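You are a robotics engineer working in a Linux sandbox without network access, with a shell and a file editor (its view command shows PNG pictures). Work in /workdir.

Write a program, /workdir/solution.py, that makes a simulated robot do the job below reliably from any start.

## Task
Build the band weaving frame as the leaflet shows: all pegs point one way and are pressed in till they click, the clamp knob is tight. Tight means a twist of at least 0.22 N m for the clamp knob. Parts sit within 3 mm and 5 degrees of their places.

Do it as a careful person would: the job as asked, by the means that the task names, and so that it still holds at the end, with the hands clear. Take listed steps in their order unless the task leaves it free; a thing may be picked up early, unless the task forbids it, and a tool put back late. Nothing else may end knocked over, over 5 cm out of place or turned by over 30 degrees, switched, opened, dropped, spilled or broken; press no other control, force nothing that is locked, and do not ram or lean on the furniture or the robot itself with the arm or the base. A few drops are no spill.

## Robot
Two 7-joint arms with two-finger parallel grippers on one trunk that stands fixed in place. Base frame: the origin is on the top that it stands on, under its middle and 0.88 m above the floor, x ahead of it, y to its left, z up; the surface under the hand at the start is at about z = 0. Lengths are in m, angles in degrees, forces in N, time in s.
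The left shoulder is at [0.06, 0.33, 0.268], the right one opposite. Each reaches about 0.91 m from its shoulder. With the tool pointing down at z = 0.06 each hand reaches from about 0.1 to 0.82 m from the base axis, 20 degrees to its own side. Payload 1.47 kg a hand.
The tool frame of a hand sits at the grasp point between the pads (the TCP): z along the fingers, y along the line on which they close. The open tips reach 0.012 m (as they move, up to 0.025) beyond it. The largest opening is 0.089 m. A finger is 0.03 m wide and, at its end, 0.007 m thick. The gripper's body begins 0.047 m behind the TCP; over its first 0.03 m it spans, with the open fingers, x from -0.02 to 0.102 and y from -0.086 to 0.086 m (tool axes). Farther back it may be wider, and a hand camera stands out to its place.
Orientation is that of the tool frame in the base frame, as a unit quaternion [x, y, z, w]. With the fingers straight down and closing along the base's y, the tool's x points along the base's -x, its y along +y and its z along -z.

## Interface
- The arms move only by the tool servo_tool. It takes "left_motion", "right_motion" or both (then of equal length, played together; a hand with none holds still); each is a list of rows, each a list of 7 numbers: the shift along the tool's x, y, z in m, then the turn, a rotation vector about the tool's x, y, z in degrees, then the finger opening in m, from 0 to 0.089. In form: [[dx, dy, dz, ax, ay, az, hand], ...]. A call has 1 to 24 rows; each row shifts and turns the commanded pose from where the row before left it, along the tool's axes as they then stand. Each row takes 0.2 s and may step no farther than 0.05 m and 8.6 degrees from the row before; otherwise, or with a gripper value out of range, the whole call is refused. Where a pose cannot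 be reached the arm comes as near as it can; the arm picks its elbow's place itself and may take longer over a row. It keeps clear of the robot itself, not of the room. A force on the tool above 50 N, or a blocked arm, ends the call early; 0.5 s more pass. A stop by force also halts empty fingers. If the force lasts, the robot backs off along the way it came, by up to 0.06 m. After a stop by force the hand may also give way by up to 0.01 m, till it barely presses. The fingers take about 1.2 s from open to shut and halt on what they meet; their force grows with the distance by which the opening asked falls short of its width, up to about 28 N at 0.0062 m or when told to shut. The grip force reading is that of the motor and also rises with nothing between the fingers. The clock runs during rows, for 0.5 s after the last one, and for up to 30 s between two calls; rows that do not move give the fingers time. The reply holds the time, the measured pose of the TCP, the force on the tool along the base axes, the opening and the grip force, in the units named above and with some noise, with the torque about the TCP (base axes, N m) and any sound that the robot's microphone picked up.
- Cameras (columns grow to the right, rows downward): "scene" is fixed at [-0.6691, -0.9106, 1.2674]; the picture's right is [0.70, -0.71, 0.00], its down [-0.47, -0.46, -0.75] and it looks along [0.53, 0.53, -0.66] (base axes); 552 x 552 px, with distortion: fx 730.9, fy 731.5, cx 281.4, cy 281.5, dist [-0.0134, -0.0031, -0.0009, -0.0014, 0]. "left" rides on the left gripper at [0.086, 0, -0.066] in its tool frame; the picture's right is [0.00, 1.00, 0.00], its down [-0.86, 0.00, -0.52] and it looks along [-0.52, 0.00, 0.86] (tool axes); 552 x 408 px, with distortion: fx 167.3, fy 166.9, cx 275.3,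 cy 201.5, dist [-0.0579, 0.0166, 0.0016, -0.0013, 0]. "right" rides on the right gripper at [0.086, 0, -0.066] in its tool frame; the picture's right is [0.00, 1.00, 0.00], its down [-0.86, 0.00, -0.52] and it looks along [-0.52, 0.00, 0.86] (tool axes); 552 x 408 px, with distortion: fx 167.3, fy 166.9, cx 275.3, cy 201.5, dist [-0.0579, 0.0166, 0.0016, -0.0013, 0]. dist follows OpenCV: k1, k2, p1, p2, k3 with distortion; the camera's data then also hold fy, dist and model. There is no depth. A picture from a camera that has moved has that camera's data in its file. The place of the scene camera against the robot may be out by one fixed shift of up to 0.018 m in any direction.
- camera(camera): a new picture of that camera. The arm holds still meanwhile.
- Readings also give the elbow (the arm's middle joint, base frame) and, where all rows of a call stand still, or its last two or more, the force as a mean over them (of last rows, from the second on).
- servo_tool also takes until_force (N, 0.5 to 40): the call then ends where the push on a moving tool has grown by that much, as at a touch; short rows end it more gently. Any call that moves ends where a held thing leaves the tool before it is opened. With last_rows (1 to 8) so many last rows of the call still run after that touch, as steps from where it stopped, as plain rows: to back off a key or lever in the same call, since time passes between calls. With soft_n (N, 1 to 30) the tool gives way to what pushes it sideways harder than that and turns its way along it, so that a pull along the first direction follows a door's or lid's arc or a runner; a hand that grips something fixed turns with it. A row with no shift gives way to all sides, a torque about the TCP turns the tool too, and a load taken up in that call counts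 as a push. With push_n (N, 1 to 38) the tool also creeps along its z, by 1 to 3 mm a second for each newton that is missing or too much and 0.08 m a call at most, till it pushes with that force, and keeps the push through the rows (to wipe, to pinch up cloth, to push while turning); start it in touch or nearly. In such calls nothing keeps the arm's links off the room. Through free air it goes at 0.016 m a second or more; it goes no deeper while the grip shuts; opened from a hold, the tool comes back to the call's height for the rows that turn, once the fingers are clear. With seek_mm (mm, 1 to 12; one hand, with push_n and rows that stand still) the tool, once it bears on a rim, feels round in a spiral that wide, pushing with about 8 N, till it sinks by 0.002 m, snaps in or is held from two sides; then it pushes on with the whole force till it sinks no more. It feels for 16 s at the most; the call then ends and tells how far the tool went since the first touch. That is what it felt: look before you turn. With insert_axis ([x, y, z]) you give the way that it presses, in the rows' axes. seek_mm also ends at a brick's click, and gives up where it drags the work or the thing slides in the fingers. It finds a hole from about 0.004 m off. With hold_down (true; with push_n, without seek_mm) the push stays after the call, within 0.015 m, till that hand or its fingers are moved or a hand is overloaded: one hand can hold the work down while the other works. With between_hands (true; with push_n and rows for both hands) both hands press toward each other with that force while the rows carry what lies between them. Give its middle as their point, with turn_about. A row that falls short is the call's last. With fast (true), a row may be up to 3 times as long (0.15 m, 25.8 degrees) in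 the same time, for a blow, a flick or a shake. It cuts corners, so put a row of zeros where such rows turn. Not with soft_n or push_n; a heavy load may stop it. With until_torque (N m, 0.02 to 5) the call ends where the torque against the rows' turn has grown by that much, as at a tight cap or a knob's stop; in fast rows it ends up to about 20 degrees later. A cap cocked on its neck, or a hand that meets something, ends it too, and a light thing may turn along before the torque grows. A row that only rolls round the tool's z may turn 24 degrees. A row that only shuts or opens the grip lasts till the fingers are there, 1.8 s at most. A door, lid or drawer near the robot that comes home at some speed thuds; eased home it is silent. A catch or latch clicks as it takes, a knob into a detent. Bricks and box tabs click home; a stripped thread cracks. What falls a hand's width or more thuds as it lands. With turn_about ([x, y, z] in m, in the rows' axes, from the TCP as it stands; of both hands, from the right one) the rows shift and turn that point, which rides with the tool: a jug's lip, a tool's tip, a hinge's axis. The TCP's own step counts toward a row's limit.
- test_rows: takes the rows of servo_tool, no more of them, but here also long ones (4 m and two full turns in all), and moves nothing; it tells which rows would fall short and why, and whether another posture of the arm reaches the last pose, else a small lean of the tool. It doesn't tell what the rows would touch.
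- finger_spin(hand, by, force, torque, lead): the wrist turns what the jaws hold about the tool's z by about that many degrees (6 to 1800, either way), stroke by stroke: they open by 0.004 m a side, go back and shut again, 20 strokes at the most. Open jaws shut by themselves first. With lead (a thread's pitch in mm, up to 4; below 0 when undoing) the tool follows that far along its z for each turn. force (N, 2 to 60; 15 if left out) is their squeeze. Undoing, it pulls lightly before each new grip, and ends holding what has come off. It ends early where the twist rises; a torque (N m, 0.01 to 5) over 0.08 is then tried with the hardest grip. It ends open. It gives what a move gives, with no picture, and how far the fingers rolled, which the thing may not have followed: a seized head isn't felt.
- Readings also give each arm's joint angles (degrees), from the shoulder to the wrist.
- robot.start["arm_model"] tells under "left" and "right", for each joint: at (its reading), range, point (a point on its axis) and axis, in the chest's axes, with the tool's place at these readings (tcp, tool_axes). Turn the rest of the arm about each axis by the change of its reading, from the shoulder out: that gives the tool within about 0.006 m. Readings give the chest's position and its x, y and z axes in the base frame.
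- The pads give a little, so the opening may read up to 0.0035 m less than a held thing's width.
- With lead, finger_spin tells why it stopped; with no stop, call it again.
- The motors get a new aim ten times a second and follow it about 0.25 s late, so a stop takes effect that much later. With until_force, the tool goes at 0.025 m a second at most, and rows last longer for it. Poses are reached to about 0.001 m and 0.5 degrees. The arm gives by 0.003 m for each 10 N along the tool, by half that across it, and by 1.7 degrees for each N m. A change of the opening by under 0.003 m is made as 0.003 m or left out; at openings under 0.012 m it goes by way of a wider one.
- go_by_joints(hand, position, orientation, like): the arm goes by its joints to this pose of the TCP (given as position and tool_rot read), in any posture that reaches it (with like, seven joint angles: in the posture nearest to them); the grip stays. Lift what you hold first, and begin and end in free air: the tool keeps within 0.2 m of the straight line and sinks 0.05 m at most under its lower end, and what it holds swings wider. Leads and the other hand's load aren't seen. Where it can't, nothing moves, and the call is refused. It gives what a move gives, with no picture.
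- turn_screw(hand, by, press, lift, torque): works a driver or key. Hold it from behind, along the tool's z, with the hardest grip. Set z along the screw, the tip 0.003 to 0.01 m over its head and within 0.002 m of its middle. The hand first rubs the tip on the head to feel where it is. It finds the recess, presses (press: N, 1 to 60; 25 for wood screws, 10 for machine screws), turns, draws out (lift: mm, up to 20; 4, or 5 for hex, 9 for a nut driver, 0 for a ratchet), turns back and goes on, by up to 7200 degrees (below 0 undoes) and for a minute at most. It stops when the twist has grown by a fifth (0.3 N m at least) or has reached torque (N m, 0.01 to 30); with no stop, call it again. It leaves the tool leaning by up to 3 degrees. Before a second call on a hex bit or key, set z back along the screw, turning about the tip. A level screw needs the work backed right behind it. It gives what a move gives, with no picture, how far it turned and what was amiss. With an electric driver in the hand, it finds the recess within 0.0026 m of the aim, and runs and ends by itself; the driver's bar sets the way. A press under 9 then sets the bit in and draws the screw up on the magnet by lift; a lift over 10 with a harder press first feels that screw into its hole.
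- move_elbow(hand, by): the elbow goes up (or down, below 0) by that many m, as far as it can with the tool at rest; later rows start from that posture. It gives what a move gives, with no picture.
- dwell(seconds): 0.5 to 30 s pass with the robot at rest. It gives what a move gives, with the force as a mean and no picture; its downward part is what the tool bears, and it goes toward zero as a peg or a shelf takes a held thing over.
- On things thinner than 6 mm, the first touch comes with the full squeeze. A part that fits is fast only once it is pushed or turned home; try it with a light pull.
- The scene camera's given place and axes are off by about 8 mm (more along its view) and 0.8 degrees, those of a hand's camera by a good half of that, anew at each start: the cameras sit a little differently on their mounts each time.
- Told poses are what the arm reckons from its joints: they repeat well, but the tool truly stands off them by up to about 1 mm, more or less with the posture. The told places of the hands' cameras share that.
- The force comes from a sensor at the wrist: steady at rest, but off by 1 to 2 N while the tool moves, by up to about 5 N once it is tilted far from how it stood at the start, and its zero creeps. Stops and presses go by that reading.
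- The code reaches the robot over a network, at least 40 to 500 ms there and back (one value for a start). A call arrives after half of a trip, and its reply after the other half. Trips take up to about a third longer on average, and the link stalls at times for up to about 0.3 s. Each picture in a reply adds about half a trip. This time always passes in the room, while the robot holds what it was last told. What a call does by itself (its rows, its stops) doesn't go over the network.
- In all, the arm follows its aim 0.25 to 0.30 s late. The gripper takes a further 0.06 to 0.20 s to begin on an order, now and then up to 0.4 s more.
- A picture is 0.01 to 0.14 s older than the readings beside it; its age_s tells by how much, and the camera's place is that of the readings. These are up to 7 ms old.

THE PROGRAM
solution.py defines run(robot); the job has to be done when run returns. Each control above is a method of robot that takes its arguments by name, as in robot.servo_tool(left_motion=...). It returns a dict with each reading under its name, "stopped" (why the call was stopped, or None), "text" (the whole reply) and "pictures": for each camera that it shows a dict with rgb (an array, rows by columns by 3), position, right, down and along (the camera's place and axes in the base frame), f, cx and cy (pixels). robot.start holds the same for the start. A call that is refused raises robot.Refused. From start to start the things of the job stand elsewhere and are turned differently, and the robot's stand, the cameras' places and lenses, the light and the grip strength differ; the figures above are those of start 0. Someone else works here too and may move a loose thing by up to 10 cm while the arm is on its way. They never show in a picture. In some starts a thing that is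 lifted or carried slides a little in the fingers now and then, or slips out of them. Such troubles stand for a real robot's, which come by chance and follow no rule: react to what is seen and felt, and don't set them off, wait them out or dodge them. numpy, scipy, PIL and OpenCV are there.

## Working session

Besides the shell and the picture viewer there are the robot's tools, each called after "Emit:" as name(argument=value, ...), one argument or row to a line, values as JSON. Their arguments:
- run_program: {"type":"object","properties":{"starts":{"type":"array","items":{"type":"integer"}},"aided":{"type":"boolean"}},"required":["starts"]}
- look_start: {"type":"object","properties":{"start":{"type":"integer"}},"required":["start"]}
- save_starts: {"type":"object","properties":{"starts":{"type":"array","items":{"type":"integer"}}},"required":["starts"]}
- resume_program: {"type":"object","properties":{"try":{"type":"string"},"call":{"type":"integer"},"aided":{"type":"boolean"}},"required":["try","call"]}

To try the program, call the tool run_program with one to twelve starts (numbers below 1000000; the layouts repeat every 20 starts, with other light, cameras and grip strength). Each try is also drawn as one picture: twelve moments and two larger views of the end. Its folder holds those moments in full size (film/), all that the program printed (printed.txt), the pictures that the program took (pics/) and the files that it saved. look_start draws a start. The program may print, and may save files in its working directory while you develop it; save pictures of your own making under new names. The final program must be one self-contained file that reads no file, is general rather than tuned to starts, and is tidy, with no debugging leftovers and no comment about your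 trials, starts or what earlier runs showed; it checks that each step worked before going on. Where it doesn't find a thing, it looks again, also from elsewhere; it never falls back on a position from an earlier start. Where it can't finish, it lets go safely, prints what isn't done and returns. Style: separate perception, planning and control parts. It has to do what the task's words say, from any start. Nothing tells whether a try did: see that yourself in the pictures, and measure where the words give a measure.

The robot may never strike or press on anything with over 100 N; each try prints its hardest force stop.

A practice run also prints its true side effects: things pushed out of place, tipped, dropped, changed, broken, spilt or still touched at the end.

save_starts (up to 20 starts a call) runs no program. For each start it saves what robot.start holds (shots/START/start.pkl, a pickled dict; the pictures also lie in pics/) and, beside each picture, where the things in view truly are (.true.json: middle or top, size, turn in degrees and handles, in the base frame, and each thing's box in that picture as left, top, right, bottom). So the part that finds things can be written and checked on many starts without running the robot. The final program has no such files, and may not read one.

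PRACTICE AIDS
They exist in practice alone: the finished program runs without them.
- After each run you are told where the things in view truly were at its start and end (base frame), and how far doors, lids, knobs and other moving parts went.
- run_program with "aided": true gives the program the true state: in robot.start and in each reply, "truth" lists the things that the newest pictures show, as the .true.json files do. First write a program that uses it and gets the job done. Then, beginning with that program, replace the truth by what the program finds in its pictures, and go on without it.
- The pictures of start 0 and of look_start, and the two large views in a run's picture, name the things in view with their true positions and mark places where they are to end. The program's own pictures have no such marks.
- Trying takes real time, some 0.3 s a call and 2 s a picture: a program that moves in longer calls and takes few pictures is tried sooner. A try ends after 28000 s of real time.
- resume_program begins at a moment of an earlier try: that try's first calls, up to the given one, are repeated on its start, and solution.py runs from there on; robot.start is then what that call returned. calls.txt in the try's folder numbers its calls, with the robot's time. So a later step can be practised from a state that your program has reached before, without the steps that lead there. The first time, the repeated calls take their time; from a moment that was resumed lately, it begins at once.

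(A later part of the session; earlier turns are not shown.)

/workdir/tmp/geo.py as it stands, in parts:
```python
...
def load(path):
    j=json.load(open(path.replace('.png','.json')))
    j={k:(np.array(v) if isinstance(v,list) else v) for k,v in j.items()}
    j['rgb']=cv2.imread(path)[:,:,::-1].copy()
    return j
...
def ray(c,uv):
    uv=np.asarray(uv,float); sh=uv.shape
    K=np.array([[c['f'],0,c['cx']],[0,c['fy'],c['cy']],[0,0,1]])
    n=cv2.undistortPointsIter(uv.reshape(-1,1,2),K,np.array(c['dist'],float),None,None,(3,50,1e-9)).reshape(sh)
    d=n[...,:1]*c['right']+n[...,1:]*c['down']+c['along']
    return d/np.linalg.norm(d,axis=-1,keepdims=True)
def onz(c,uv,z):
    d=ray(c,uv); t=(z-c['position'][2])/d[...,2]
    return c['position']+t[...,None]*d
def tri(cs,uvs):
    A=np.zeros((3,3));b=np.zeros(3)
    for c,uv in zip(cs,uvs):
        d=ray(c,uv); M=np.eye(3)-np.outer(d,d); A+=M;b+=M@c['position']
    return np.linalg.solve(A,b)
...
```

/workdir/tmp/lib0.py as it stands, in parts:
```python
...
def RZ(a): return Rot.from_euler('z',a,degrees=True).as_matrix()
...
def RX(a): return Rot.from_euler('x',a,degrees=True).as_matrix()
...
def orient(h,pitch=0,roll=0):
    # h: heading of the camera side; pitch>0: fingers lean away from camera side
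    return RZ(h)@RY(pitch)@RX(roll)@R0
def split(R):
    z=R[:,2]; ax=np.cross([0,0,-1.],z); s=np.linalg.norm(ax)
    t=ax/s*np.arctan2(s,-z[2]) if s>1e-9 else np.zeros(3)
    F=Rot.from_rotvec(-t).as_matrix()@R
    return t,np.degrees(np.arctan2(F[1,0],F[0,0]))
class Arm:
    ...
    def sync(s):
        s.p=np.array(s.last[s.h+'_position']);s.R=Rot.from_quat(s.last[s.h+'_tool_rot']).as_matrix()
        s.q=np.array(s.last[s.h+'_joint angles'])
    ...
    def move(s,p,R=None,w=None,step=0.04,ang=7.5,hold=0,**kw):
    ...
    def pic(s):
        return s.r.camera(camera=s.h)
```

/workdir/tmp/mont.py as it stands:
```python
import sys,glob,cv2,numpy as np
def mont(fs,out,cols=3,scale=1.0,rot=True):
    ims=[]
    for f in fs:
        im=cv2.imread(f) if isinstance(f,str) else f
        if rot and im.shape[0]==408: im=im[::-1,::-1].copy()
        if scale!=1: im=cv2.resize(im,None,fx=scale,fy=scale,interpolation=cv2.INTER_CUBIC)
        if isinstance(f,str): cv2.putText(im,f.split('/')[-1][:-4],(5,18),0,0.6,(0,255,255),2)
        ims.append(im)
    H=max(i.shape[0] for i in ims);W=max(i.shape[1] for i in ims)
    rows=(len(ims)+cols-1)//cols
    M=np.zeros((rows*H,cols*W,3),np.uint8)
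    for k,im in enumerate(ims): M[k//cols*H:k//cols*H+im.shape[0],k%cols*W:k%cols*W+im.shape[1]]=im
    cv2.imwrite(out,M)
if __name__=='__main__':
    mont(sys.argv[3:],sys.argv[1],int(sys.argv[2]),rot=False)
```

View /workdir/tmp/a.png

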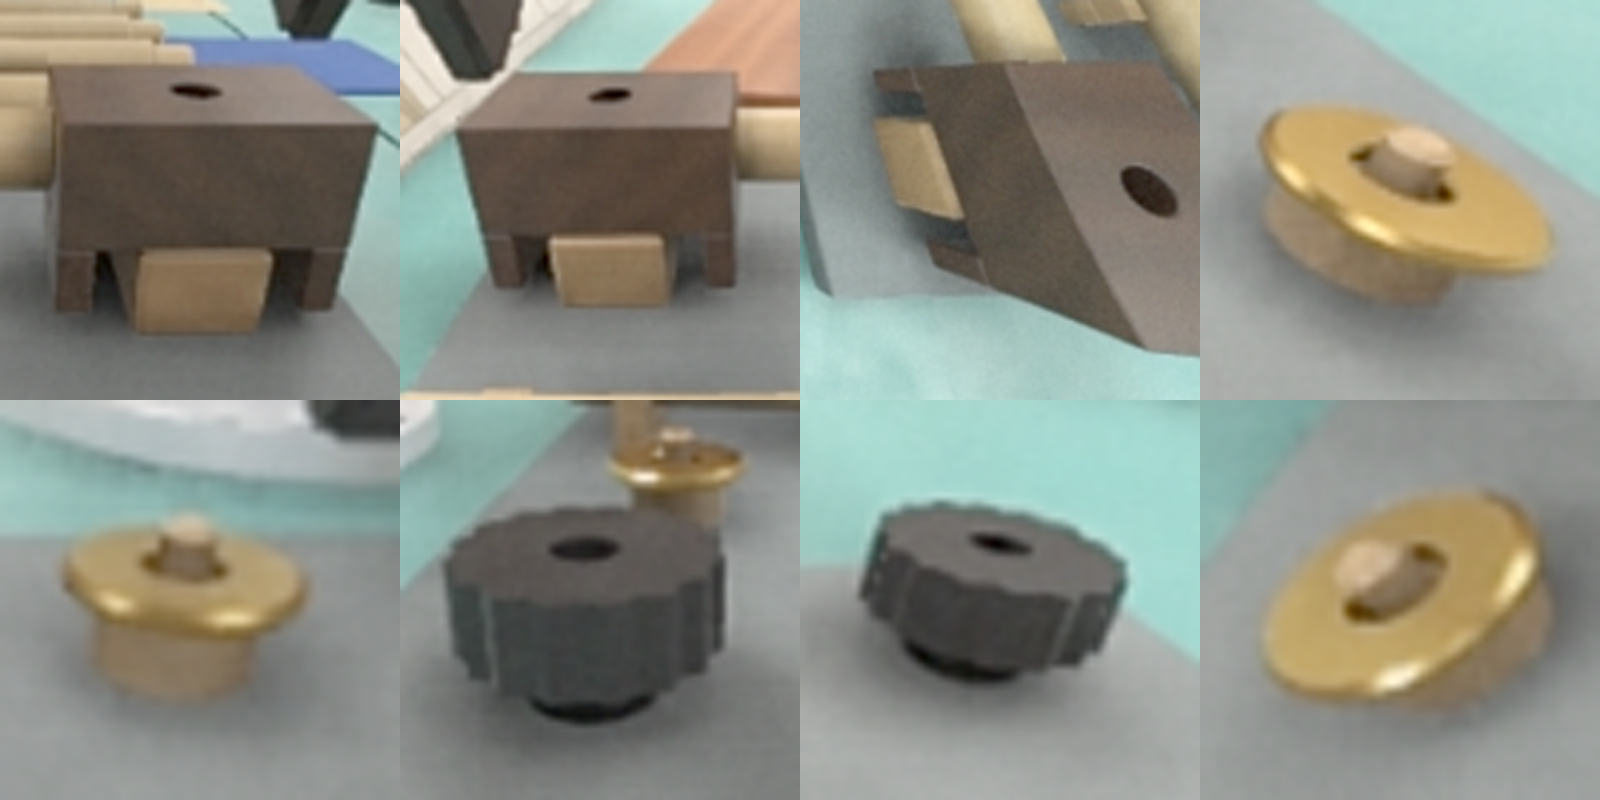

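```bash
mkdir -p /workdir/src; cd /workdir
cat > tmp/kin.py <<'E'
import numpy as np
from scipy.spatial.transform import Rotation as Rot
def skew(a): return np.array([[0,-a[2],a[1]],[a[2],0,-a[0]],[-a[1],a[0],0]])
class Kin:
    def __init__(s,start,hand):
        m=start['arm_model'][hand]; C=np.array(start['chest axes']).T; o=np.array(start['chest position'])
        s.at=np.radians(m['at']); s.lim=np.radians(m['range'])
        s.pt=np.array(m['point'])@C.T+o; s.ax=np.array(m['axis'])@C.T; s.ax/=np.linalg.norm(s.ax,axis=1,keepdims=True)
        s.tcp=np.array(m['tcp'])@C.T+o; s.R=Rot.from_matrix(C@np.array(m['tool_axes']).T).as_matrix()
        s.K=np.array([skew(a) for a in s.ax])
    def fk(s,q):
        q=np.atleast_2d(q); n=len(q); R=np.tile(np.eye(3),(n,1,1)); t=np.zeros((n,3)); P=[];A=[]
        for j in range(7):
            P.append(R@s.pt[j]+t);A.append(R@s.ax[j])
            d=(q[:,j]-s.at[j])[:,None,None]
            R=R@(np.eye(3)+np.sin(d)*s.K[j]+(1-np.cos(d))*(s.K[j]@s.K[j]))
            t=P[-1]-R@s.pt[j]
        return R@s.tcp+t,R@s.R,np.stack(P,1),np.stack(A,1)
    def ik(s,p,R,q,it=60,margin=np.radians(2)):
        q=np.array(np.atleast_2d(q),float)
        for _ in range(it):
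            pp,RR,P,A=s.fk(q)
            e=np.hstack([p-pp,0.3*Rot.from_matrix(R@RR.transpose(0,2,1)).as_rotvec()])
            if abs(e).max()<1e-4: break
            J=np.concatenate([np.cross(A,pp[:,None]-P),0.3*A],2).transpose(0,2,1)
            for k in range(2):
                dq=(J.transpose(0,2,1)@np.linalg.solve(J@J.transpose(0,2,1)+4e-4*np.eye(6),e[...,None]))[...,0]
                stuck=((q<=s.lim[:,0]+margin+1e-6)&(dq<0))|((q>=s.lim[:,1]-margin-1e-6)&(dq>0))
                J=J*~stuck[:,None,:]
            dq/=np.maximum(1,abs(dq).max(1,keepdims=True)/0.4)
            q=np.clip(q+dq,s.lim[:,0]+margin,s.lim[:,1]-margin)
        return q,abs(e).max(1)<1e-3
E
cat > tmp/k1.py <<'E'
import sys;sys.path.insert(0,'/workdir/tmp')
from kin import *; from lib0 import *
import pickle,re,time
st=pickle.load(open('/workdir/shots/1/start.pkl','rb'))
K={h:Kin(st,h) for h in('left','right')}
np.set_printoptions(precision=4,suppress=True,linewidth=150)
p,R,P,A=K['right'].fk(np.zeros(7));print(p,R,P,A,sep='\n')
e=[]
for l in open('/workdir/runs/004_start1/printed.txt'):
    m=re.match(r'(\w+) -> \[(.*?)\] err \[(.*?)\].*?None \[(.*?)\]',l)
    t=np.array(m[2].split(),float)+np.array(m[3].split(),float)/1e3;q=np.radians(np.array(m[4].split(','),float))
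    e.append(K[m[1]].fk(q)[0][0]-t)
print('fk err',abs(np.array(e)).max(0))
k=K['left'];rng=np.random.default_rng(0)
for x in (0.17,0.19,0.21,0.23):
  for h,pitch in((180,0),(180,-15),(0,0),(0,15),(90,0)):
    t0=time.time();q,ok=k.ik(np.array([x,0.33,0.035]),orient(h,pitch),rng.uniform(k.lim[:,0],k.lim[:,1],(200,7)))
    q=np.degrees(q[ok]);q=q[np.argsort(q[:,3])]
    print(x,h,pitch,ok.sum(),(q[:,5]>0).sum(),q[q[:,5]>0][:1].round(),q[q[:,5]<0][:1].round(),round(time.time()-t0,2))
E
python3 tmp/k1.py
```

```text
[[-0.041  -0.3301  1.1502]]
[[[-1.      0.0005 -0.0001]
  [-0.0005 -1.      0.    ]
  [-0.0001  0.      1.    ]]]
[[[ 0.06   -0.3301  0.2679]
  [ 0.06   -0.3301  0.2679]
  [ 0.06   -0.3301  0.5609]
  [ 0.1126 -0.3301  0.561 ]
  [ 0.0351 -0.3301  0.9034]
  [ 0.0351 -0.3301  0.9034]
  [-0.0409 -0.3301  1.0004]]]
[[[ 0.      0.      1.    ]
  [-0.0004  1.      0.    ]
  [ 0.0001  0.      1.    ]
  [-0.0003  1.      0.    ]
  [ 0.      0.0001  1.    ]
  [-0.0003  1.     -0.    ]
  [-0.0001  0.      1.    ]]]
fk err [0.0009 0.0005 0.0004]
0.17 180 0 36 0 [] [[ -16.  -15.   11.  171. -173.  -24.  -11.]] 0.08
0.17 180 -15 119 73 [[ -47. -114.   91.  179.   78.  124.  128.]] [[-51.   6.  54. 159. 173. -33.  10.]] 0.09
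0.17 0 0 38 0 [] [[  16.  -15.  -11.  171.  173.  -24. -169.]] 0.08
0.17 0 15 89 57 [[  47. -114.  -91.  179.  -78.  124.   52.]] [[ -51.    6.   53.  159.  173.  -33. -170.]] 0.08
0.17 90 0 27 0 [] [[ -16.  -15.   11.  171. -173.  -24. -101.]] 0.08
0.19 180 0 40 0 [] [[ 19. -11. -15. 167. 173. -23.  10.]] 0.08
0.19 180 -15 111 71 [[-125.  116.   89.  175.  -79.  125. -124.]] [[-35.   8.  37. 155. 173. -34.   9.]] 0.08
0.19 0 0 33 0 [] [[  19.  -11.  -15.  167.  173.  -23. -170.]] 0.08
0.19 0 15 94 63 [[125. 116. -89. 175.  79. 125. -56.]] [[ -34.    8.   37.  155.  173.  -34. -171.]] 0.09
0.19 90 0 50 0 [] [[ -19.  -11.   15.  167. -173.  -23. -101.]] 0.09
0.21 180 0 43 0 [] [[ -26.   -7.   23.  163. -173.  -24.  -10.]] 0.08
0.21 180 -15 112 82 [[119. 116. -91. 171.  80. 125. 122.]] [[-26.  10.  28. 151. 173. -35.   9.]] 0.08
0.21 0 0 24 0 [] [[ -26.   -7.   23.  163. -173.  -24.  170.]] 0.08
0.21 0 15 97 71 [[119. 116. -91. 171.  80. 125. -58.]] [[ -26.   10.   28.  151.  173.  -35. -171.]] 0.08
0.21 90 0 42 0 [] [[ -26.   -7.   23.  163. -173.  -24. -100.]] 0.08
0.23 180 0 41 0 [] [[ -44.   -4.   41.  159. -173.  -24.  -10.]] 0.08
0.23 180 -15 110 75 [[-113.  116.   92.  167.  -80.  124. -121.]] [[-21.  12.  23. 147. 173. -37.   9.]] 0.08
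0.23 0 0 35 0 [] [[ -44.   -4.   41.  159. -173.  -24.  170.]] 0.1
0.23 0 15 97 64 [[113. 116. -92. 167.  80. 124. -59.]] [[ -20.   12.   23.  147.  173.  -37. -171.]] 0.08
0.23 90 0 36 0 [] [[ -44.   -4.   41.  159. -173.  -24. -100.]] 0.08
```

```bash
cd /workdir; cat tmp/kin.py tmp/lib0.py > solution.py; cat >> solution.py <<'E'
def run(robot):
    a=Arm(robot,'right'); b=Arm(robot,'left')
    K={h:Kin(robot.start,h) for h in('left','right')}
    def gbj(a,p,R,like):
        q,ok=K[a.h].ik(np.array(p),R,np.radians(like)); q=np.degrees(q[0])
        try:
            t0=a.last['time_s']
            a.last=robot.go_by_joints(hand=a.h,position=list(map(float,p)),orientation=Rot.from_matrix(R).as_quat().tolist(),like=q.tolist());a.sync()
            print('gbj',p,ok,q.round(),'got',a.q,'err',((a.p-p)*1e3).round(1),a.last['stopped'],round(a.last['time_s']-t0,1), [l for l in a.last['text'].split('\n') if not l.startswith(('left_','right_','chest','time'))])
        except robot.Refused as e: print('refused',p,q.round(),e)
    gbj(b,[0.3,0.33,0.3],orient(0),[0,-40,0,140,0,70,0])
    gbj(b,[0.3,0.33,0.3],orient(0),[60,-70,-50,140,-50,100,40])
    gbj(b,[0.21,0.33,0.12],orient(0),[0,-10,0,160,170,-25,170])
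    b.move([0.21,0.33,0.06]); b.pic()
    print(robot.test_rows(left_motion=[[0,0,0.03,0,0,0,0.03],[-0.03,0,0,0,0,0,0.03],[-0.03,0,0,0,0,0,0.03],[-0.03,0,0,0,0,0,0.03]])['text'])
    b.move([0.21,0.33,0.12])
    gbj(b,[0.21,0.33,0.12],orient(180),[0,-10,0,160,170,-25,10])
    gbj(b,[0.25,0.33,0.12],orient(180),[0,-10,0,160,170,-25,10])
    gbj(b,[0.3,0.38,0.3],orient(0),[0,-40,0,140,0,70,0])
    # base
    c=np.array([0.2801,-0.0245,0]);B=RZ(81.96)
    g=c+B@[0.0,0.042,0.066]
    gbj(a,list(g+[0,0,0.2]),orient(82),[40,-10,10,120,0,70,-30])
    a.move(g+[0,0,0.06],orient(82),w=0.07)
    a.move(g,hold=2)
    a.move(g,w=0.0,hold=6); print(a.last['text'])
    a.move(g+[0,0,0.03],step=0.01,hold=4); print(a.last['text']); a.pic(); robot.camera(camera='scene')
    a.move(g+[0,0,0.12],step=0.02,hold=2)
    g2=np.array([0.3,-0.02,0])+RZ(-90)@[0,0.042,0.066]
    a.move([0.29,-0.02,0.19],orient(0),ang=5)
    a.move(g2+[0,0,0.12],orient(-90),ang=5,hold=3);print(a.last['text']); robot.camera(camera='scene')
    a.move(g2+[0,0,0.015],step=0.02)
    a.move(g2+[0,0,-0.005],until_force=8,step=0.005);print(a.last['text'])
    a.move(a.p,w=0.07,hold=3)
    a.move(a.p+[0,0,0.15]); a.pic()
E
```

```text
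(no output)
```

Emit:
run_program(
  starts=[1],
)

```text
start 1: the program ran to its end; ended at 47 s after 26 calls; force stops 0; side effects: none; picture: runs/005_start1/film.png
truly, at the start (base frame, m): weaving frame base middle [0.28, -0.025, 0.053], turned 82.0 degrees; short frame post middle [0.208, -0.236, 0.01], turned -83.0 degrees; tall frame post middle [0.275, -0.324, 0.01], turned -81.0 degrees; tension block middle [0.314, 0.216, 0.031], turned -89.0 degrees; brass washer middle [0.2, 0.274, 0.019], turned -89.0 degrees; warp peg middle [0.209, 0.425, 0.024], turned -89.0 degrees; dark heddle peg middle [0.209, 0.379, 0.024], turned -89.0 degrees; warp peg middle [0.21, 0.333, 0.024], turned -89.0 degrees; warp peg middle [0.329, 0.427, 0.024], turned -89.0 degrees; warp peg middle [0.329, 0.381, 0.024], turned -89.0 degrees; warp peg middle [0.33, 0.335, 0.024], turned -89.0 degrees; warp peg middle [0.331, 0.289, 0.024], turned -89.0 degrees; clamp knob middle [0.201, 0.204, 0.018], turned -89.0 degrees; weaving frame leaflet middle [0.53, 0.045, 0.133], turned -90.0 degrees; stapler arm middle [0.252, 0.497, 0.041], turned to -0.0 degrees (shut 0.0, open 9.0); mount board card middle [0.45, 0.42, 0.002], turned -90.0 degrees
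truly, at the end (base frame, m): weaving frame base middle [0.301, -0.02, 0.053], turned -90.0 degrees; short frame post middle [0.208, -0.236, 0.01], turned -83.0 degrees; tall frame post middle [0.275, -0.324, 0.01], turned -81.0 degrees; tension block middle [0.314, 0.216, 0.031], turned -89.0 degrees; brass washer middle [0.2, 0.274, 0.019], turned -89.0 degrees; warp peg middle [0.209, 0.425, 0.024], turned -89.0 degrees; dark heddle peg middle [0.209, 0.379, 0.024], turned -89.0 degrees; warp peg middle [0.21, 0.333, 0.024], turned -89.0 degrees; warp peg middle [0.329, 0.427, 0.024], turned -89.0 degrees; warp peg middle [0.329, 0.381, 0.024], turned -89.0 degrees; warp peg middle [0.33, 0.335, 0.024], turned -89.0 degrees; warp peg middle [0.331, 0.289, 0.024], turned -89.0 degrees; clamp knob middle [0.201, 0.204, 0.018], turned -89.0 degrees; weaving frame leaflet middle [0.53, 0.045, 0.133], turned -90.0 degrees; stapler arm middle [0.252, 0.497, 0.041], turned to -0.0 degrees (shut 0.0, open 9.0); weaving frame board middle [0.269, 0.31, 0.013], turned -89.0 degrees
truly, parts that move: stapler arm turns from 0 (shut) to 9 (open) degrees: -0 at the start, -0 to -0 on the way, -0 at the end
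n: [0.2998, 0.3801, 0.3]
left_tool_rot: [1.0, 0.0, 0.0, -0.001]
left_ft_force: [-0.1, -0.2, -0.1]
left_mean force: [-0.12, -0.29, 0.01]
left_wrist_torque: [0.03, -0.01, 0.0]
left_width: 0.0887
left_grip_force: 0.0
left_joint angles: [-3.4, -47.6, -5.5, 143.2, -4.2, 84.3, -6.7]
left_elbow: [-0.1211, 0.324, 0.5041]
right_position: [0.3422, -0.0208, 0.1867]
right_tool_rot: [-0.707, 0.707, -0.003, 0.0]
right_ft_force: [-0.1, 0.0, -8.2]
right_mean force: [0.22, -0.11, -8.34]
right_wrist_torque: [-0.02, -0.23, 0.01]
right_width: 0.038
right_grip_force: 27.7
right_joint angles: [15.1, -8.1, 31.8, 131.6, 4.8, 55.5, 133.9]
right_elbow: [0.056, -0.3029, 0.564]
right joints allow a turn about the tool's z of: [40.0, -310.0]
chest position: [-0.0001, -0.0001, 0.2679]
chest axes: [[1.0, 0.0, -0.0001], [0.0, 1.0, 0.0], [0.0001, 0.0, 1.0]]
right -> [ 0.342 -0.02   0.081] err [-0.7  0.2 -0.5] 0.0 stop None [15.5, 5.5, 32.3, 138.6, -5.4, 36.9, 141.9] F [0.1, -0.1, -8.4] w 0.038
right -> [ 0.342 -0.02   0.061] err [0.8 0.4 5.2] 0.16 stop stopped in row 4 (right hand): the force on the tool changed by as much as was asked; the commanded pose now lies on the row's line, as far along as the tool got [16.0, 8.1, 31.4, 138.8, -7.9, 34.6, 143.6] F [0.1, -0.1, -7.9] w 0.038
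time_s: 43.7
left_position: [0.2998, 0.3801, 0.3]
left_tool_rot: [1.0, 0.0, 0.0, -0.001]
left_ft_force: [-0.1, -0.4, -0.3]
left_wrist_torque: [0.06, -0.01, 0.0]
left_width: 0.0887
left_grip_force: 0.1
left_joint angles: [-3.4, -47.6, -5.5, 143.2, -4.2, 84.3, -6.7]
left_elbow: [-0.1211, 0.324, 0.5041]
right_position: [0.3428, -0.0196, 0.0662]
right_tool_rot: [-0.707, 0.707, -0.002, -0.001]
right_ft_force: [0.1, -0.1, -7.9]
right_wrist_torque: [-0.08, -0.15, 0.0]
right_width: 0.038
right_grip_force: 27.9
right_joint angles: [16.0, 8.1, 31.4, 138.8, -7.9, 34.6, 143.6]
right_elbow: [0.1351, -0.28, 0.5522]
right joints allow a turn about the tool's z of: [30.0, -360.0]
chest position: [-0.0001, -0.0001, 0.2679]
chest axes: [[1.0, 0.0, -0.0001], [0.0, 1.0, 0.0], [0.0001, 0.0, 1.0]]
stopped in row 4 (right hand): the force on the tool changed by as much as was asked; the commanded pose now lies on the row's line, as far along as the tool got
right -> [ 0.3428 -0.0196  0.0662] err [0. 0. 0.] 0.16 stop None [16.0, 8.1, 31.4, 138.8, -7.9, 34.6, 143.6] F [0.1, 0.0, 0.4] w 0.0695
right -> [ 0.3428 -0.0196  0.2162] err [ 0.1  0.  -0.1] 0.11 stop None [15.2, -10.2, 31.1, 128.4, 5.7, 60.4, 133.1] F [0.1, -0.4, -0.1] w 0.0695
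```

```bash
cd /workdir; grep -v -E '^(left_|right_|chest|time_s)' runs/005_start1/printed.txt | cut -c1-330 | head -24; grep -E 'right_(mean|wrist|width)' runs/005_start1/printed.txt
```

```text
gbj [0.3, 0.33, 0.3] [ True] [  0. -48.   0. 144.   0.  85.  -0.] got [ 2.000e-01 -4.840e+01 -1.000e-01  1.438e+02 -2.000e-01  8.460e+01
  1.000e-01] err [-0.2  0.3 -0.4] None 3.7 []
gbj [0.3, 0.33, 0.3] [ True] [ 66. -68. -35. 141. -33. 101.  44.] got [ 61.6 -65.5 -34.1 140.9 -31.1  98.9  40.7] err [ 0.2 -0.2  0. ] None 2.0 []
refused [0.21, 0.33, 0.12] [  8. -25. -19. 160. 173. -44. 173.] it found no way there; nothing moved
left -> [0.21 0.33 0.06] err [ 6.7 -0.6 16.1] 0.16 stop None [47.6, -115.5, -72.6, 181.3, -72.1, 115.1, 48.8] F [-0.2, 0.0, 0.1] w 0.0887
left hand would fall short: row 1, 2, 3, 4 (row 1: joint 2, 4 at its end (1 is at the shoulder); short by 0.026 m and 0.0 degrees; no clear posture reaches the last pose from here)
left -> [0.21 0.33 0.12] err [ 0.5  0.7 -0.8] 0.2 stop None [53.7, -109.4, -53.1, 177.1, -54.1, 111.3, 51.1] F [0.1, -0.2, -0.5] w 0.0887
refused [0.21, 0.33, 0.12] [ 17. -24. -12. 159. 173. -45.  11.] it found no way there; nothing moved
gbj [0.25, 0.33, 0.12] [ True] [ 22. -16. -18. 152. 173. -43.  10.] got [ 23.3 -15.8 -18.8 151.9 172.4 -43.3  10.8] err [ 0.5 -0.1  0. ] None 5.3 []
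gbj [0.3, 0.38, 0.3] [ True] [ -3. -48.  -6. 143.  -4.  84.  -7.] got [ -3.4 -47.6  -5.6 143.2  -4.2  84.3  -6.7] err [-0.4  0.2  0.2] None 4.2 []
gbj [np.float64(0.23851283201651424), np.float64(-0.01862569501018754), np.float64(0.266)] [ True] [ 44. -24.  14. 133.   6.  70. -27.] got [ 43.8 -23.3  14.2 132.8   5.8  70.2 -26.9] err [-0.1  0.3 -0.5] None 21.4 []
right -> [ 0.2385 -0.0186  0.126 ] err [-0.3  0.7  0.7] 0.33 stop None [43.4, -12.7, 16.9, 148.0, 5.6, 44.4, -26.0] F [0.0, -0.4, 0.3] w 0.07
right -> [ 0.2385 -0.0186  0.066 ] err [ 0.4 -0.2 -0.4] 0.58 stop None [42.3, -3.3, 18.0, 151.6, 2.2, 31.2, -23.4] F [0.1, -0.2, 0.3] w 0.07
right -> [ 0.2385 -0.0186  0.066 ] err [ 0.1 -0.3 -0.5] 0.09 stop None [42.3, -3.4, 18.0, 151.7, 2.3, 31.1, -23.6] F [-2.0, 0.1, 0.1] w 0.038
right joints allow a turn about the tool's z of: [200.0, -150.0]
right -> [ 0.2385 -0.0186  0.096 ] err [0.4 0.2 0.8] 0.16 stop None [42.7, -8.6, 17.7, 150.2, 4.7, 37.7, -25.5] F [-0.1, -0.2, -8.2] w 0.038
right joints allow a turn about the tool's z of: [240.0, -150.0]
right -> [ 0.2385 -0.0186  0.186 ] err [-0.   0.6 -0.5] 0.0 stop None [43.2, -19.4, 16.1, 143.1, 6.7, 55.4, -27.4] F [0.1, -0.2, -8.3] w 0.038
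right -> [ 0.29 -0.02  0.19] err [-0.3  0.5  0.1] 0.47 stop None [27.9, -14.7, 24.3, 137.4, 7.3, 56.3, 47.0] F [0.0, 0.3, -8.3] w 0.038
right -> [ 0.342 -0.02   0.186] err [ 0.2 -0.8  0.7] 0.34 stop None [15.1, -8.1, 31.8, 131.6, 4.8, 55.5, 133.9] F [-0.1, 0.0, -8.2] w 0.038
right joints allow a turn about the tool's z of: [40.0, -310.0]
right -> [ 0.342 -0.02   0.081] err [-0.7  0.2 -0.5] 0.0 stop None [15.5, 5.5, 32.3, 138.6, -5.4, 36.9, 141.9] F [0.1, -0.1, -8.4] w 0.038
right -> [ 0.342 -0.02   0.061] err [0.8 0.4 5.2] 0.16 stop stopped in row 4 (right hand): the force on the tool changed by as much as was asked; the commanded pose now lies on the row's line, as far along as the tool got [16.0, 8.1, 31.4, 138.8, -7.9, 34.6, 143.6] F [0.1, -0.1, -7.9] w 0.038
right joints allow a turn about the tool's z of: [30.0, -360.0]
right_mean force: [-0.99, 0.01, 0.64]
right_wrist_torque: [0.04, -0.06, 0.12]
right_width: 0.038
right_mean force: [-0.05, -0.18, -8.24]
right_wrist_torque: [0.08, 0.2, 0.0]
right_width: 0.038
right_mean force: [0.22, -0.11, -8.34]
right_wrist_torque: [-0.02, -0.23, 0.01]
right_width: 0.038
right_wrist_torque: [-0.08, -0.15, 0.0]
right_width: 0.038
```

View /workdir/runs/005_start1/film.png

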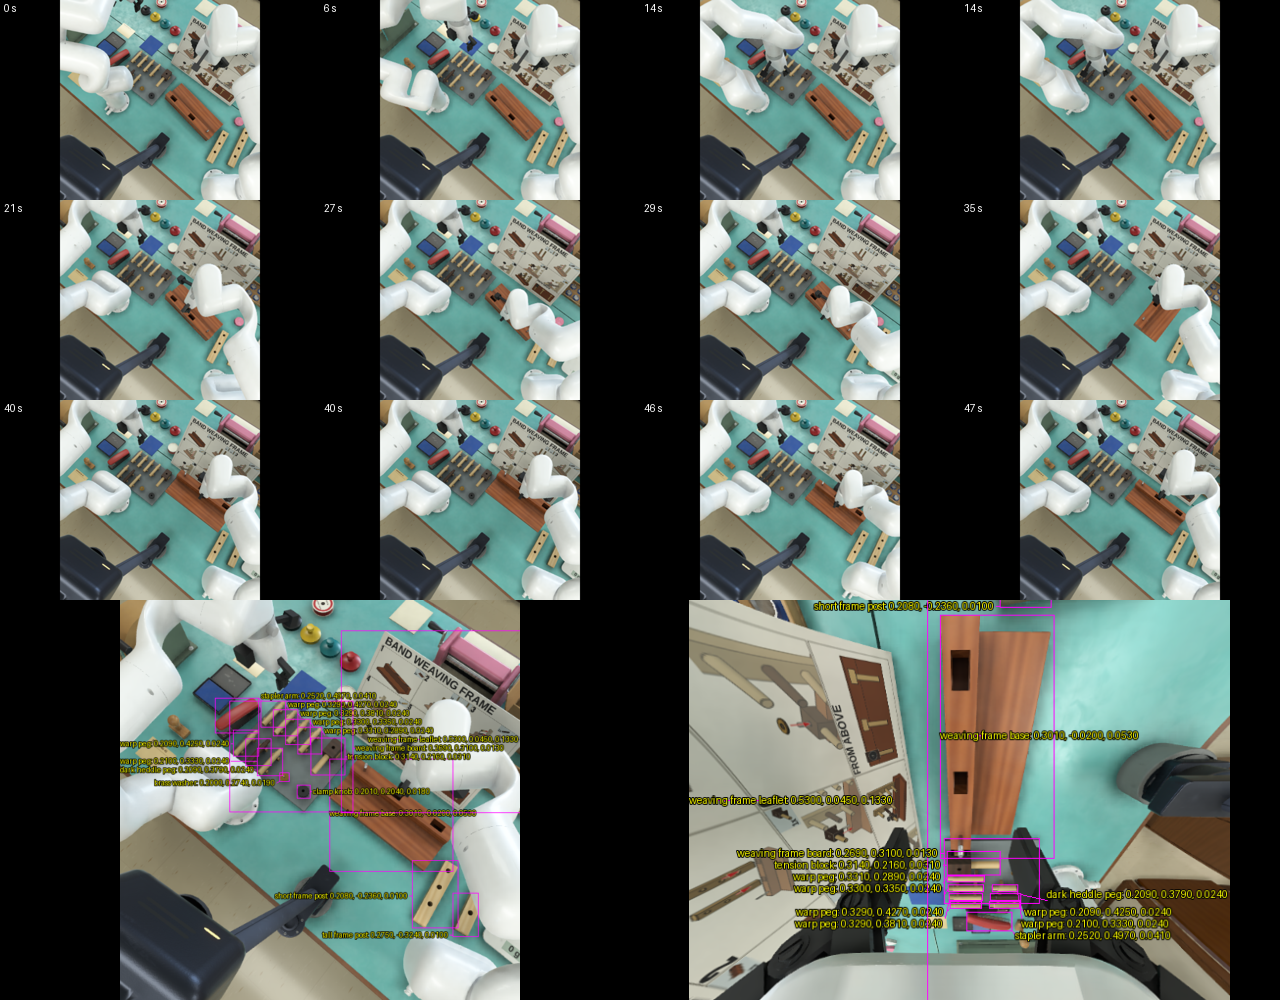

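```bash
cd /workdir; cat > tmp/lib1.py <<'E'
import pickle as _p
def T(R,p):
    M=np.eye(4);M[:3,:3]=R;M[:3,3]=p;return M
def extra(r): return [l for l in r['text'].split('\n') if not l.startswith(('left_','right_','chest','time','left joints','right joints'))]
def gbj(a,p,R,like=None):
    k=a.K;rng=np.random.default_rng(0)
    if like is None:
        q,ok=k.ik(np.array(p),R,rng.uniform(k.lim[:,0],k.lim[:,1],(300,7)),margin=np.radians(8))
        q=q[ok&(q[:,5]>0)]
        q=q[np.argmin(abs(q[:,0])*.5+abs(q[:,2])+abs(q[:,4])*.7+np.maximum(0,abs(q[:,6])-2.6)*3)]
    else:
        q,ok=k.ik(np.array(p),R,np.radians(like));q=q[0]
    q=np.degrees(q)
    a.last=a.r.go_by_joints(hand=a.h,position=list(map(float,p)),orientation=Rot.from_matrix(R).as_quat().tolist(),like=q.tolist());a.sync()
    print('gbj',np.round(p,3),q.round().tolist(),'got',a.q.round().tolist(),'err',((a.p-p)*1e3).round(1),a.last['stopped'],extra(a.last))
def still(a,n=3,w=None,**kw):
    if w is not None: a.w=w
    a.last=a.r.servo_tool(**{a.h+'_motion':[[0,0,0,0,0,0,a.w]]*n},**kw);a.sync()
    print(a.h,'still',kw,a.p,'F',a.last[a.h+'_ft_force'],'M',a.last[a.h+'_wrist_torque'],'w',a.last[a.h+'_width'],extra(a.last))
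def arms(robot):
    a=Arm(robot,'right'); b=Arm(robot,'left')
    st=_p.load(open('/workdir/shots/1/start.pkl','rb')) if 'arm_model' not in robot.start else robot.start
    a.K=Kin(st,'right');b.K=Kin(st,'left')
    return a,b
E
cat tmp/kin.py tmp/lib0.py tmp/lib1.py > solution.py; cat >> solution.py <<'E'
def run(robot):
    print('arm_model' in robot.start)
    a,b=arms(robot)
    B=T(RZ(-90),[0.3010,-0.0197,0])
    for (x,y,yaw,hl,mx,up) in ((0.2760,-0.3246,-80.85,0.1075,0.115,0.0),(0.2086,-0.2363,-83.25,0.09,-0.02,0.02)):
        P=T(RZ(yaw),[x,y,0.01])
        G=T(orient(yaw-90,-45),(P@[0,up+0.007,0.0205,1])[:3])
        gbj(a,G[:3,3]+[0.04,0,0.12],G[:3,:3])
        a.move(G[:3,3]+[0,0,0.04],w=0.06); a.pic()
        a.move(G[:3,3],step=0.02,hold=2)
        still(a,6,w=0.0)
        H=np.linalg.inv(T(a.R,a.p))@P
        a.move(a.p+[0.03,0,0.12],hold=3);a.pic()
        gbj(a,[0.35,-0.25,0.3],G[:3,:3],a.q)
        U=B@T(RX(90),[mx,0.042,0.062+hl])@np.linalg.inv(H)
        gbj(a,U[:3,3]+[0,0,0.09],U[:3,:3])
        a.move(U[:3,3]+[0,0,0.008],U[:3,:3],hold=3);a.pic();robot.camera(camera='scene')
        a.move(U[:3,3]+[0,0,-0.05],U[:3,:3],until_force=5,step=0.01);print('depth',U[2,3]-a.p[2],extra(a.last))
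        still(a,3)
        ax=(a.R.T@[0,0,-1]).tolist()
        still(a,3,push_n=20,seek_mm=4,insert_axis=ax);print('depth',U[2,3]-a.p[2])
        a.pic()
        still(a,4,w=0.07)
        a.move(a.p-a.R[:,2]*0.08);a.pic()
        a.move(a.p+[0,0,0.1])
E
```

```text
(no output)
```

Emit:
resume_program(
  try="runs/005_start1",
  call=26,
)

```text
refused: call: 1 to 24 in that try
```

Emit:
resume_program(
  try="runs/005_start1",
  call=24,
)

```text
start 1: the program crashed; ended at 59 s after 9 calls; force stops 0; side effects: inkle tall is still touched; picture: runs/006_start1/film.png
truly, at the start (base frame, m): weaving frame base middle [0.28, -0.025, 0.053], turned 82.0 degrees; short frame post middle [0.208, -0.236, 0.01], turned -83.0 degrees; tall frame post middle [0.275, -0.324, 0.01], turned -81.0 degrees; tension block middle [0.314, 0.216, 0.031], turned -89.0 degrees; brass washer middle [0.2, 0.274, 0.019], turned -89.0 degrees; warp peg middle [0.209, 0.425, 0.024], turned -89.0 degrees; dark heddle peg middle [0.209, 0.379, 0.024], turned -89.0 degrees; warp peg middle [0.21, 0.333, 0.024], turned -89.0 degrees; warp peg middle [0.329, 0.427, 0.024], turned -89.0 degrees; warp peg middle [0.329, 0.381, 0.024], turned -89.0 degrees; warp peg middle [0.33, 0.335, 0.024], turned -89.0 degrees; warp peg middle [0.331, 0.289, 0.024], turned -89.0 degrees; clamp knob middle [0.201, 0.204, 0.018], turned -89.0 degrees; weaving frame leaflet middle [0.53, 0.045, 0.133], turned -90.0 degrees; stapler arm middle [0.252, 0.497, 0.041], turned to -0.0 degrees (shut 0.0, open 9.0); mount board card middle [0.45, 0.42, 0.002], turned -90.0 degrees
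truly, at the end (base frame, m): weaving frame base middle [0.301, -0.019, 0.053], turned -90.0 degrees; tall frame post middle [0.344, -0.251, 0.279], turned -81.0 degrees; tension block middle [0.314, 0.216, 0.031], turned -89.0 degrees; brass washer middle [0.2, 0.274, 0.019], turned -89.0 degrees; warp peg middle [0.209, 0.425, 0.024], turned -89.0 degrees; dark heddle peg middle [0.209, 0.379, 0.024], turned -89.0 degrees; warp peg middle [0.21, 0.333, 0.024], turned -89.0 degrees; warp peg middle [0.329, 0.427, 0.024], turned -89.0 degrees; warp peg middle [0.329, 0.381, 0.024], turned -89.0 degrees; warp peg middle [0.33, 0.335, 0.024], turned -89.0 degrees; warp peg middle [0.331, 0.289, 0.024], turned -89.0 degrees; clamp knob middle [0.201, 0.204, 0.018], turned -89.0 degrees; stapler arm middle [0.252, 0.497, 0.041], turned to -0.0 degrees (shut 0.0, open 9.0); rolled tape measure middle [0.39, -0.25, 0.009], turned 90.0 degrees; weaving frame board middle [0.269, 0.31, 0.013], turned -89.0 degrees; stapler middle [0.251, 0.497, 0.016], turned -8.0 degrees
truly, parts that move: stapler arm turns from 0 (shut) to 9 (open) degrees: -0 at the start, -0 to -0 on the way, -0 at the end; kitchen scale tare button slides from 0 (shut) to 2 (open) mm: -0 at the start, -0 to -0 on the way, -0 at the end
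True
gbj [ 0.323 -0.323  0.15 ] [83.0, 36.0, -85.0, 127.0, 18.0, 96.0, 149.0] got [83.0, 37.0, -86.0, 127.0, 19.0, 97.0, 148.0] err [-0.4  0.2 -0.1] None []
right -> [ 0.2829 -0.3235  0.0705] err [-0.1 -0.6 -0.2] 0.2 stop None [81.7, 40.0, -77.2, 137.8, 25.9, 84.2, 146.8] F [1.3, -1.5, -0.3] w 0.0595
right -> [ 0.2829 -0.3235  0.0305] err [ 0.4 -0.3 -0.2] 0.16 stop None [75.8, 43.7, -68.8, 137.8, 30.7, 79.4, 145.3] F [1.7, -1.6, -0.1] w 0.0595
right still {} [ 0.2832 -0.3239  0.0303] F [1.7, -1.8, -0.2] M [0.19, 0.24, -0.19] w 0.036 []
right -> [ 0.3132 -0.3239  0.1503] err [-0.2  0.8  0. ] 0.0 stop None [85.7, 36.2, -87.7, 128.8, 18.3, 96.2, 148.6] F [1.4, -1.6, -1.1] w 0.036
gbj [ 0.35 -0.25  0.3 ] [88.0, 30.0, -91.0, 103.0, 15.0, 122.0, 158.0] got [88.0, 31.0, -91.0, 103.0, 16.0, 122.0, 158.0] err [ 0.6 -0.4  0.3] None []
Traceback (most recent call last):
  File "solution.py", line 123, in run
    gbj(a,U[:3,3]+[0,0,0.09],U[:3,:3])
    ~~~^^^^^^^^^^^^^^^^^^^^^^^^^^^^^^^
  File "solution.py", line 97, in gbj
    a.last=a.r.go_by_joints(hand=a.h,position=list(map(float,p)),orientation=Rot.from_matrix(R).as_quat().tolist(),like=q.tolist());a.sync()
           ~~~~~~~~~~~~~~~~^^^^^^^^^^^^^^^^^^^^^^^^^^^^^^^^^^^^^^^^^^^^^^^^^^^^^^^^^^^^^^^^^^^^^^^^^^^^^^^^^^^^^^^^^^^^^^^^^^^^^^^^
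Refused: it found no way there; nothing moved
```

```bash
cd /workdir; cat > tmp/k2.py <<'E'
import sys;sys.path.insert(0,'/workdir/tmp')
from kin import *; from lib0 import *; from geo import *
st=pickle.load(open('/workdir/shots/1/start.pkl','rb'))
K={h:Kin(st,h) for h in('left','right')}
np.set_printoptions(precision=3,suppress=True,linewidth=150)
k=K['right'];rng=np.random.default_rng(0)
for p in ([0.322,-0.135,0.266],[0.322,-0.135,0.14],[0.322,-0.235,0.14]):
    q,ok=k.ik(np.array(p),orient(180,45),rng.uniform(k.lim[:,0],k.lim[:,1],(300,7)),margin=np.radians(3))
    q=q[ok];_,i=np.unique((q[:,[0,2,4]]/0.9).round(),axis=0,return_index=True);q=q[i];q=q[abs(q[:,0])<2]
    print(p)
    for x,P in zip(q,k.fk(q)[2]): print(np.degrees(x).round(),P[3],P[4])
E
python3 tmp/k2.py; python3 tmp/mont.py tmp/a.png 3 shots/{0,2,15,5,16,8}/pics/000_scene.png; python3 - <<'E'
import sys;sys.path.insert(0,'/workdir/tmp')
from geo import *
L=lambda i:load(f'/workdir/shots/{i}/pics/000_scene.png')
# pole: bottom, knee, head
print('pole foot',tri([L(0),L(2),L(5)],[(197,340),(1510-1104,255),(1405-1104,878-552)]))
print('pole knee',tri([L(0)],[(88,125)]) if 0 else '')
for i,uvs in ((0,[(197,340),(88,125),(100,58)]),(2,[(406,255),(485,8)]),(5,[(301,326),(232,0)]),(16,[(292,380),(75,0)])):
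    c=L(i)
    d=ray(c,uvs); t=-c['position'][1]/d[:,1]; print(i,(c['position']+t[:,None]*d).round(3).tolist())
c=L(11);print(onz(c,[(262,398),(268,398)],0.09),onz(L(9),[(293,443)],0.09),onz(L(6),[(259,384)],0.09))
E
```

```text
[0.322, -0.135, 0.266]
[-113.   53.  172.  164.  -56.   58.  -93.] [-0.012 -0.521  0.484] [ 0.145 -0.211  0.438]
[-93.  20. 170. 146. 121. -59. 112.] [ 0.067 -0.38   0.561] [ 0.127 -0.065  0.42 ]
[ -53.  -91.   43.  148. -111.  -74.  -29.] [-0.087 -0.074  0.303] [ 0.195 -0.171  0.488]
[-32.  44. 123. 150. 102. -91. 128.] [ 0.239 -0.391  0.498] [ 0.114 -0.075  0.407]
[-45.  86. 140. 160. -85. 120. -75.] [ 0.288 -0.511  0.33 ] [ 0.161 -0.208  0.455]
[-73.  66. 148. 161. -74.  89. -80.] [ 0.158 -0.56   0.429] [ 0.157 -0.21   0.45 ]
[-66.  24. 147. 147. 114. -68. 119.] [ 0.119 -0.391  0.553] [ 0.122 -0.068  0.415]
[  -9.  -45.   50.  139. -172.  -37.   37.] [-0.116 -0.26   0.498] [ 0.19  -0.089  0.483]
[  23.  -62.   31.  168.   -6.   37. -129.] [-0.17  -0.397  0.444] [ 0.114 -0.194  0.407]
[   2.  -80.   53.  166.   39.   45. -161.] [-0.224 -0.296  0.35 ] [ 0.097 -0.159  0.39 ]
[  1. -37.  50. 139. 169. -37.  59.] [-0.091 -0.292  0.522] [ 0.175 -0.07   0.468]
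[-25. 102. 141. 160. -94. 144. -75.] [ 0.341 -0.427  0.246] [ 0.162 -0.208  0.455]
[  53.  -53.    2.  165.  -47.   50. -100.] [-0.063 -0.493  0.485] [ 0.139 -0.21   0.432]
[ 71. -19.   4. 145. 125. -55. 108.] [ 0.041 -0.373  0.562] [ 0.131 -0.063  0.424]
[ 57. -20.  15. 144. 129. -51. 104.] [ 0.021 -0.365  0.561] [ 0.135 -0.061  0.428]
[  28.  -60.   26.  168.  -16.   38. -122.] [-0.154 -0.416  0.456] [ 0.119 -0.199  0.412]
[ 94. -60. -26. 161. -69.  78. -83.] [ 0.1   -0.557  0.456] [ 0.154 -0.21   0.447]
[106. -22. -26. 147. 117. -65. 117.] [ 0.1   -0.388  0.557] [ 0.123 -0.067  0.417]
[ 88. -58. -22. 162. -66.  73. -85.] [ 0.073 -0.552  0.466] [ 0.152 -0.211  0.445]
[ 86. -20.  -9. 146. 122. -58. 112.] [ 0.064 -0.38   0.561] [ 0.128 -0.064  0.421]
[0.322, -0.135, 0.14]
[-110.   36.  160.  172.  -83.   45.  -64.] [ 0.032 -0.458  0.535] [ 0.171 -0.203  0.338]
[-92.   2. 172. 162. 100. -45. 152.] [ 0.069 -0.286  0.562] [ 0.1   -0.099  0.267]
[ -47. -110.   65.  162.  -87.  -76.  -26.] [-0.098 -0.091  0.187] [ 0.196 -0.169  0.363]
[ -47.  112.  106.  175. -125.  132.  -80.] [ 0.286 -0.5    0.173] [ 0.156 -0.21   0.324]
[-37.   4. 117. 162.  99. -48. 152.] [ 0.084 -0.289  0.562] [ 0.1   -0.1    0.267]
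[ -20.  -47.   70.  151. -155.  -18.   33.] [-0.112 -0.217  0.483] [ 0.192 -0.093  0.359]
[ -23.  -57.   64.  157. -125.  -24.   -2.] [-0.136 -0.195  0.447] [ 0.201 -0.138  0.368]
[ 12. -46.  45. 178. -29.  10. -98.] [-0.128 -0.331  0.499] [ 0.14  -0.21   0.307]
[   7.  -52.   70.  178.   29.   10. -134.] [-0.163 -0.307  0.463] [ 0.11  -0.19   0.277]
[ 17.  -3.  63. 161. 102. -42. 150.] [ 0.053 -0.283  0.562] [ 0.101 -0.097  0.268]
[   1.  -64.   85.  174.   65.   21. -159.] [-0.203 -0.284  0.399] [ 0.097 -0.163  0.264]
[-12.  48.  91. 162.  83. -90. 153.] [ 0.282 -0.324  0.466] [ 0.1   -0.1    0.267]
[-14. -32.  86. 153. 146. -19. 106.] [-0.076 -0.241  0.517] [ 0.133 -0.062  0.3  ]
[ 71. -36. -21. 171. -84.  45. -64.] [ 0.036 -0.461  0.534] [ 0.171 -0.203  0.339]
[ 38. -35.  11. 173. -72.  27. -69.] [-0.044 -0.398  0.538] [ 0.167 -0.206  0.334]
[ 59.  -2.  21. 161. 101. -45. 151.] [ 0.065 -0.286  0.562] [ 0.1   -0.098  0.267]
[ 52.  -2.  28. 161. 101. -44. 151.] [ 0.063 -0.285  0.562] [ 0.1   -0.098  0.267]
[103.  -2. -23. 162. 100. -46. 152.] [ 0.071 -0.287  0.562] [ 0.1   -0.099  0.267]
[0.322, -0.235, 0.14]
[  -5.  -45.   41.  166. -166.  -12.   25.] [-0.117 -0.28   0.502] [ 0.196 -0.203  0.363]
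[ -20.  -58.   32.  177. -112.  -21.  -47.] [-0.144 -0.228  0.459] [ 0.184 -0.291  0.351]
[ 20. -32.  54. 176. 116. -20. 134.] [-0.074 -0.334  0.534] [ 0.11  -0.18   0.277]
[ -1. -42.  51. 166. 170. -12.  59.] [-0.111 -0.288  0.508] [ 0.175 -0.169  0.342]
[ 31. -27.  44. 178. 107. -25. 142.] [-0.045 -0.349  0.546] [ 0.105 -0.188  0.273]
pole foot [-0.02063794 -0.0265117   0.14235196]
pole knee 
0 [[-0.009, 0.0, 0.122], [-0.168, 0.0, 0.709], [-0.128, 0.0, 0.804]]
2 [[-0.029, 0.0, 0.146], [-0.177, 0.0, 0.735]]
5 [[0.022, 0.0, 0.114], [-0.079, 0.0, 0.496]]
16 [[0.051, 0.0, 0.111], [-0.134, 0.0, 0.605]]
[[ 0.07596754 -0.0137251   0.09      ]
 [ 0.07728127 -0.02354098  0.09      ]] [[ 0.06378488 -0.00761228  0.09      ]] [[ 0.08495505 -0.01283266  0.09      ]]
```

```bash
cd /workdir; cat >> tmp/lib1.py <<'E'
def jmove(a,q,p=None,R=None,step=40):
    q=np.array(q,float)
    if p is not None: q=np.degrees(a.K.ik(np.array(p),R,np.radians(q))[0][0])
    q0=a.q.copy();n=int(np.ceil(abs(q-q0).max()/step))
    for i in range(1,n+1):
        x=q0+(q-q0)*i/n;pp,RR,_,_=a.K.fk(np.radians(x))
        if i==n and p is not None: pp=[np.array(p)];RR=[R]
        t0=a.last['time_s']
        a.last=a.r.go_by_joints(hand=a.h,position=pp[0].tolist(),orientation=Rot.from_matrix(RR[0]).as_quat().tolist(),like=x.tolist());a.sync()
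        print(' j',pp[0].round(3),x.round().tolist(),'dev',abs(a.q-x).max().round(1),a.last['stopped'],round(a.last['time_s']-t0,1))
E
cat tmp/kin.py tmp/lib0.py tmp/lib1.py > solution.py; cat >> solution.py <<'E'
def run(robot):
    a,b=arms(robot)
    B=T(RZ(-90),[0.3010,-0.0197,0])
    for (x,y,yaw,hl,mx,up) in ((0.2760,-0.3246,-80.85,0.1075,0.115,0.0),(0.2086,-0.2363,-83.25,0.09,-0.02,0.02)):
        P=T(RZ(yaw),[x,y,0.01])
        G=T(orient(yaw-90,-45),(P@[0,up+0.007,0.0205,1])[:3])
        jmove(a,[83,36,-85,127,18,96,149],G[:3,3]+[0.04,0,0.12],G[:3,:3])
        a.move(G[:3,3]+[0,0,0.04],w=0.06); a.pic()
        a.move(G[:3,3],step=0.02,hold=2)
        still(a,6,w=0.0)
        H=np.linalg.inv(T(a.R,a.p))@P
        a.move(a.p+[0.03,0,0.12],hold=3);a.pic()
        jmove(a,a.q,[0.35,-0.25,0.3],G[:3,:3])
        U=B@T(RX(90),[mx,0.042,0.062+hl])@np.linalg.inv(H)
        jmove(a,[1,-37,50,139,169,-37,59],U[:3,3]+[0,0,0.12],U[:3,:3])
        a.move(U[:3,3]+[0,0,0.008],U[:3,:3],hold=3);a.pic();robot.camera(camera='scene')
        a.move(U[:3,3]+[0,0,-0.05],U[:3,:3],until_force=5,step=0.01);print('depth',U[2,3]-a.p[2],extra(a.last))
        still(a,3)
        ax=(a.R.T@[0,0,-1]).tolist()
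        still(a,3,push_n=20,seek_mm=4,insert_axis=ax);print('depth',U[2,3]-a.p[2])
        a.pic()
        still(a,4,w=0.07)
        a.move(a.p-a.R[:,2]*0.05);a.pic()
        a.move(a.p+[0,0,0.2])
        jmove(a,a.q,[0.3,-0.28,0.4],a.R)
        jmove(a,[88,30,-91,103,15,122,158])
E
```

```text
(no output)
```

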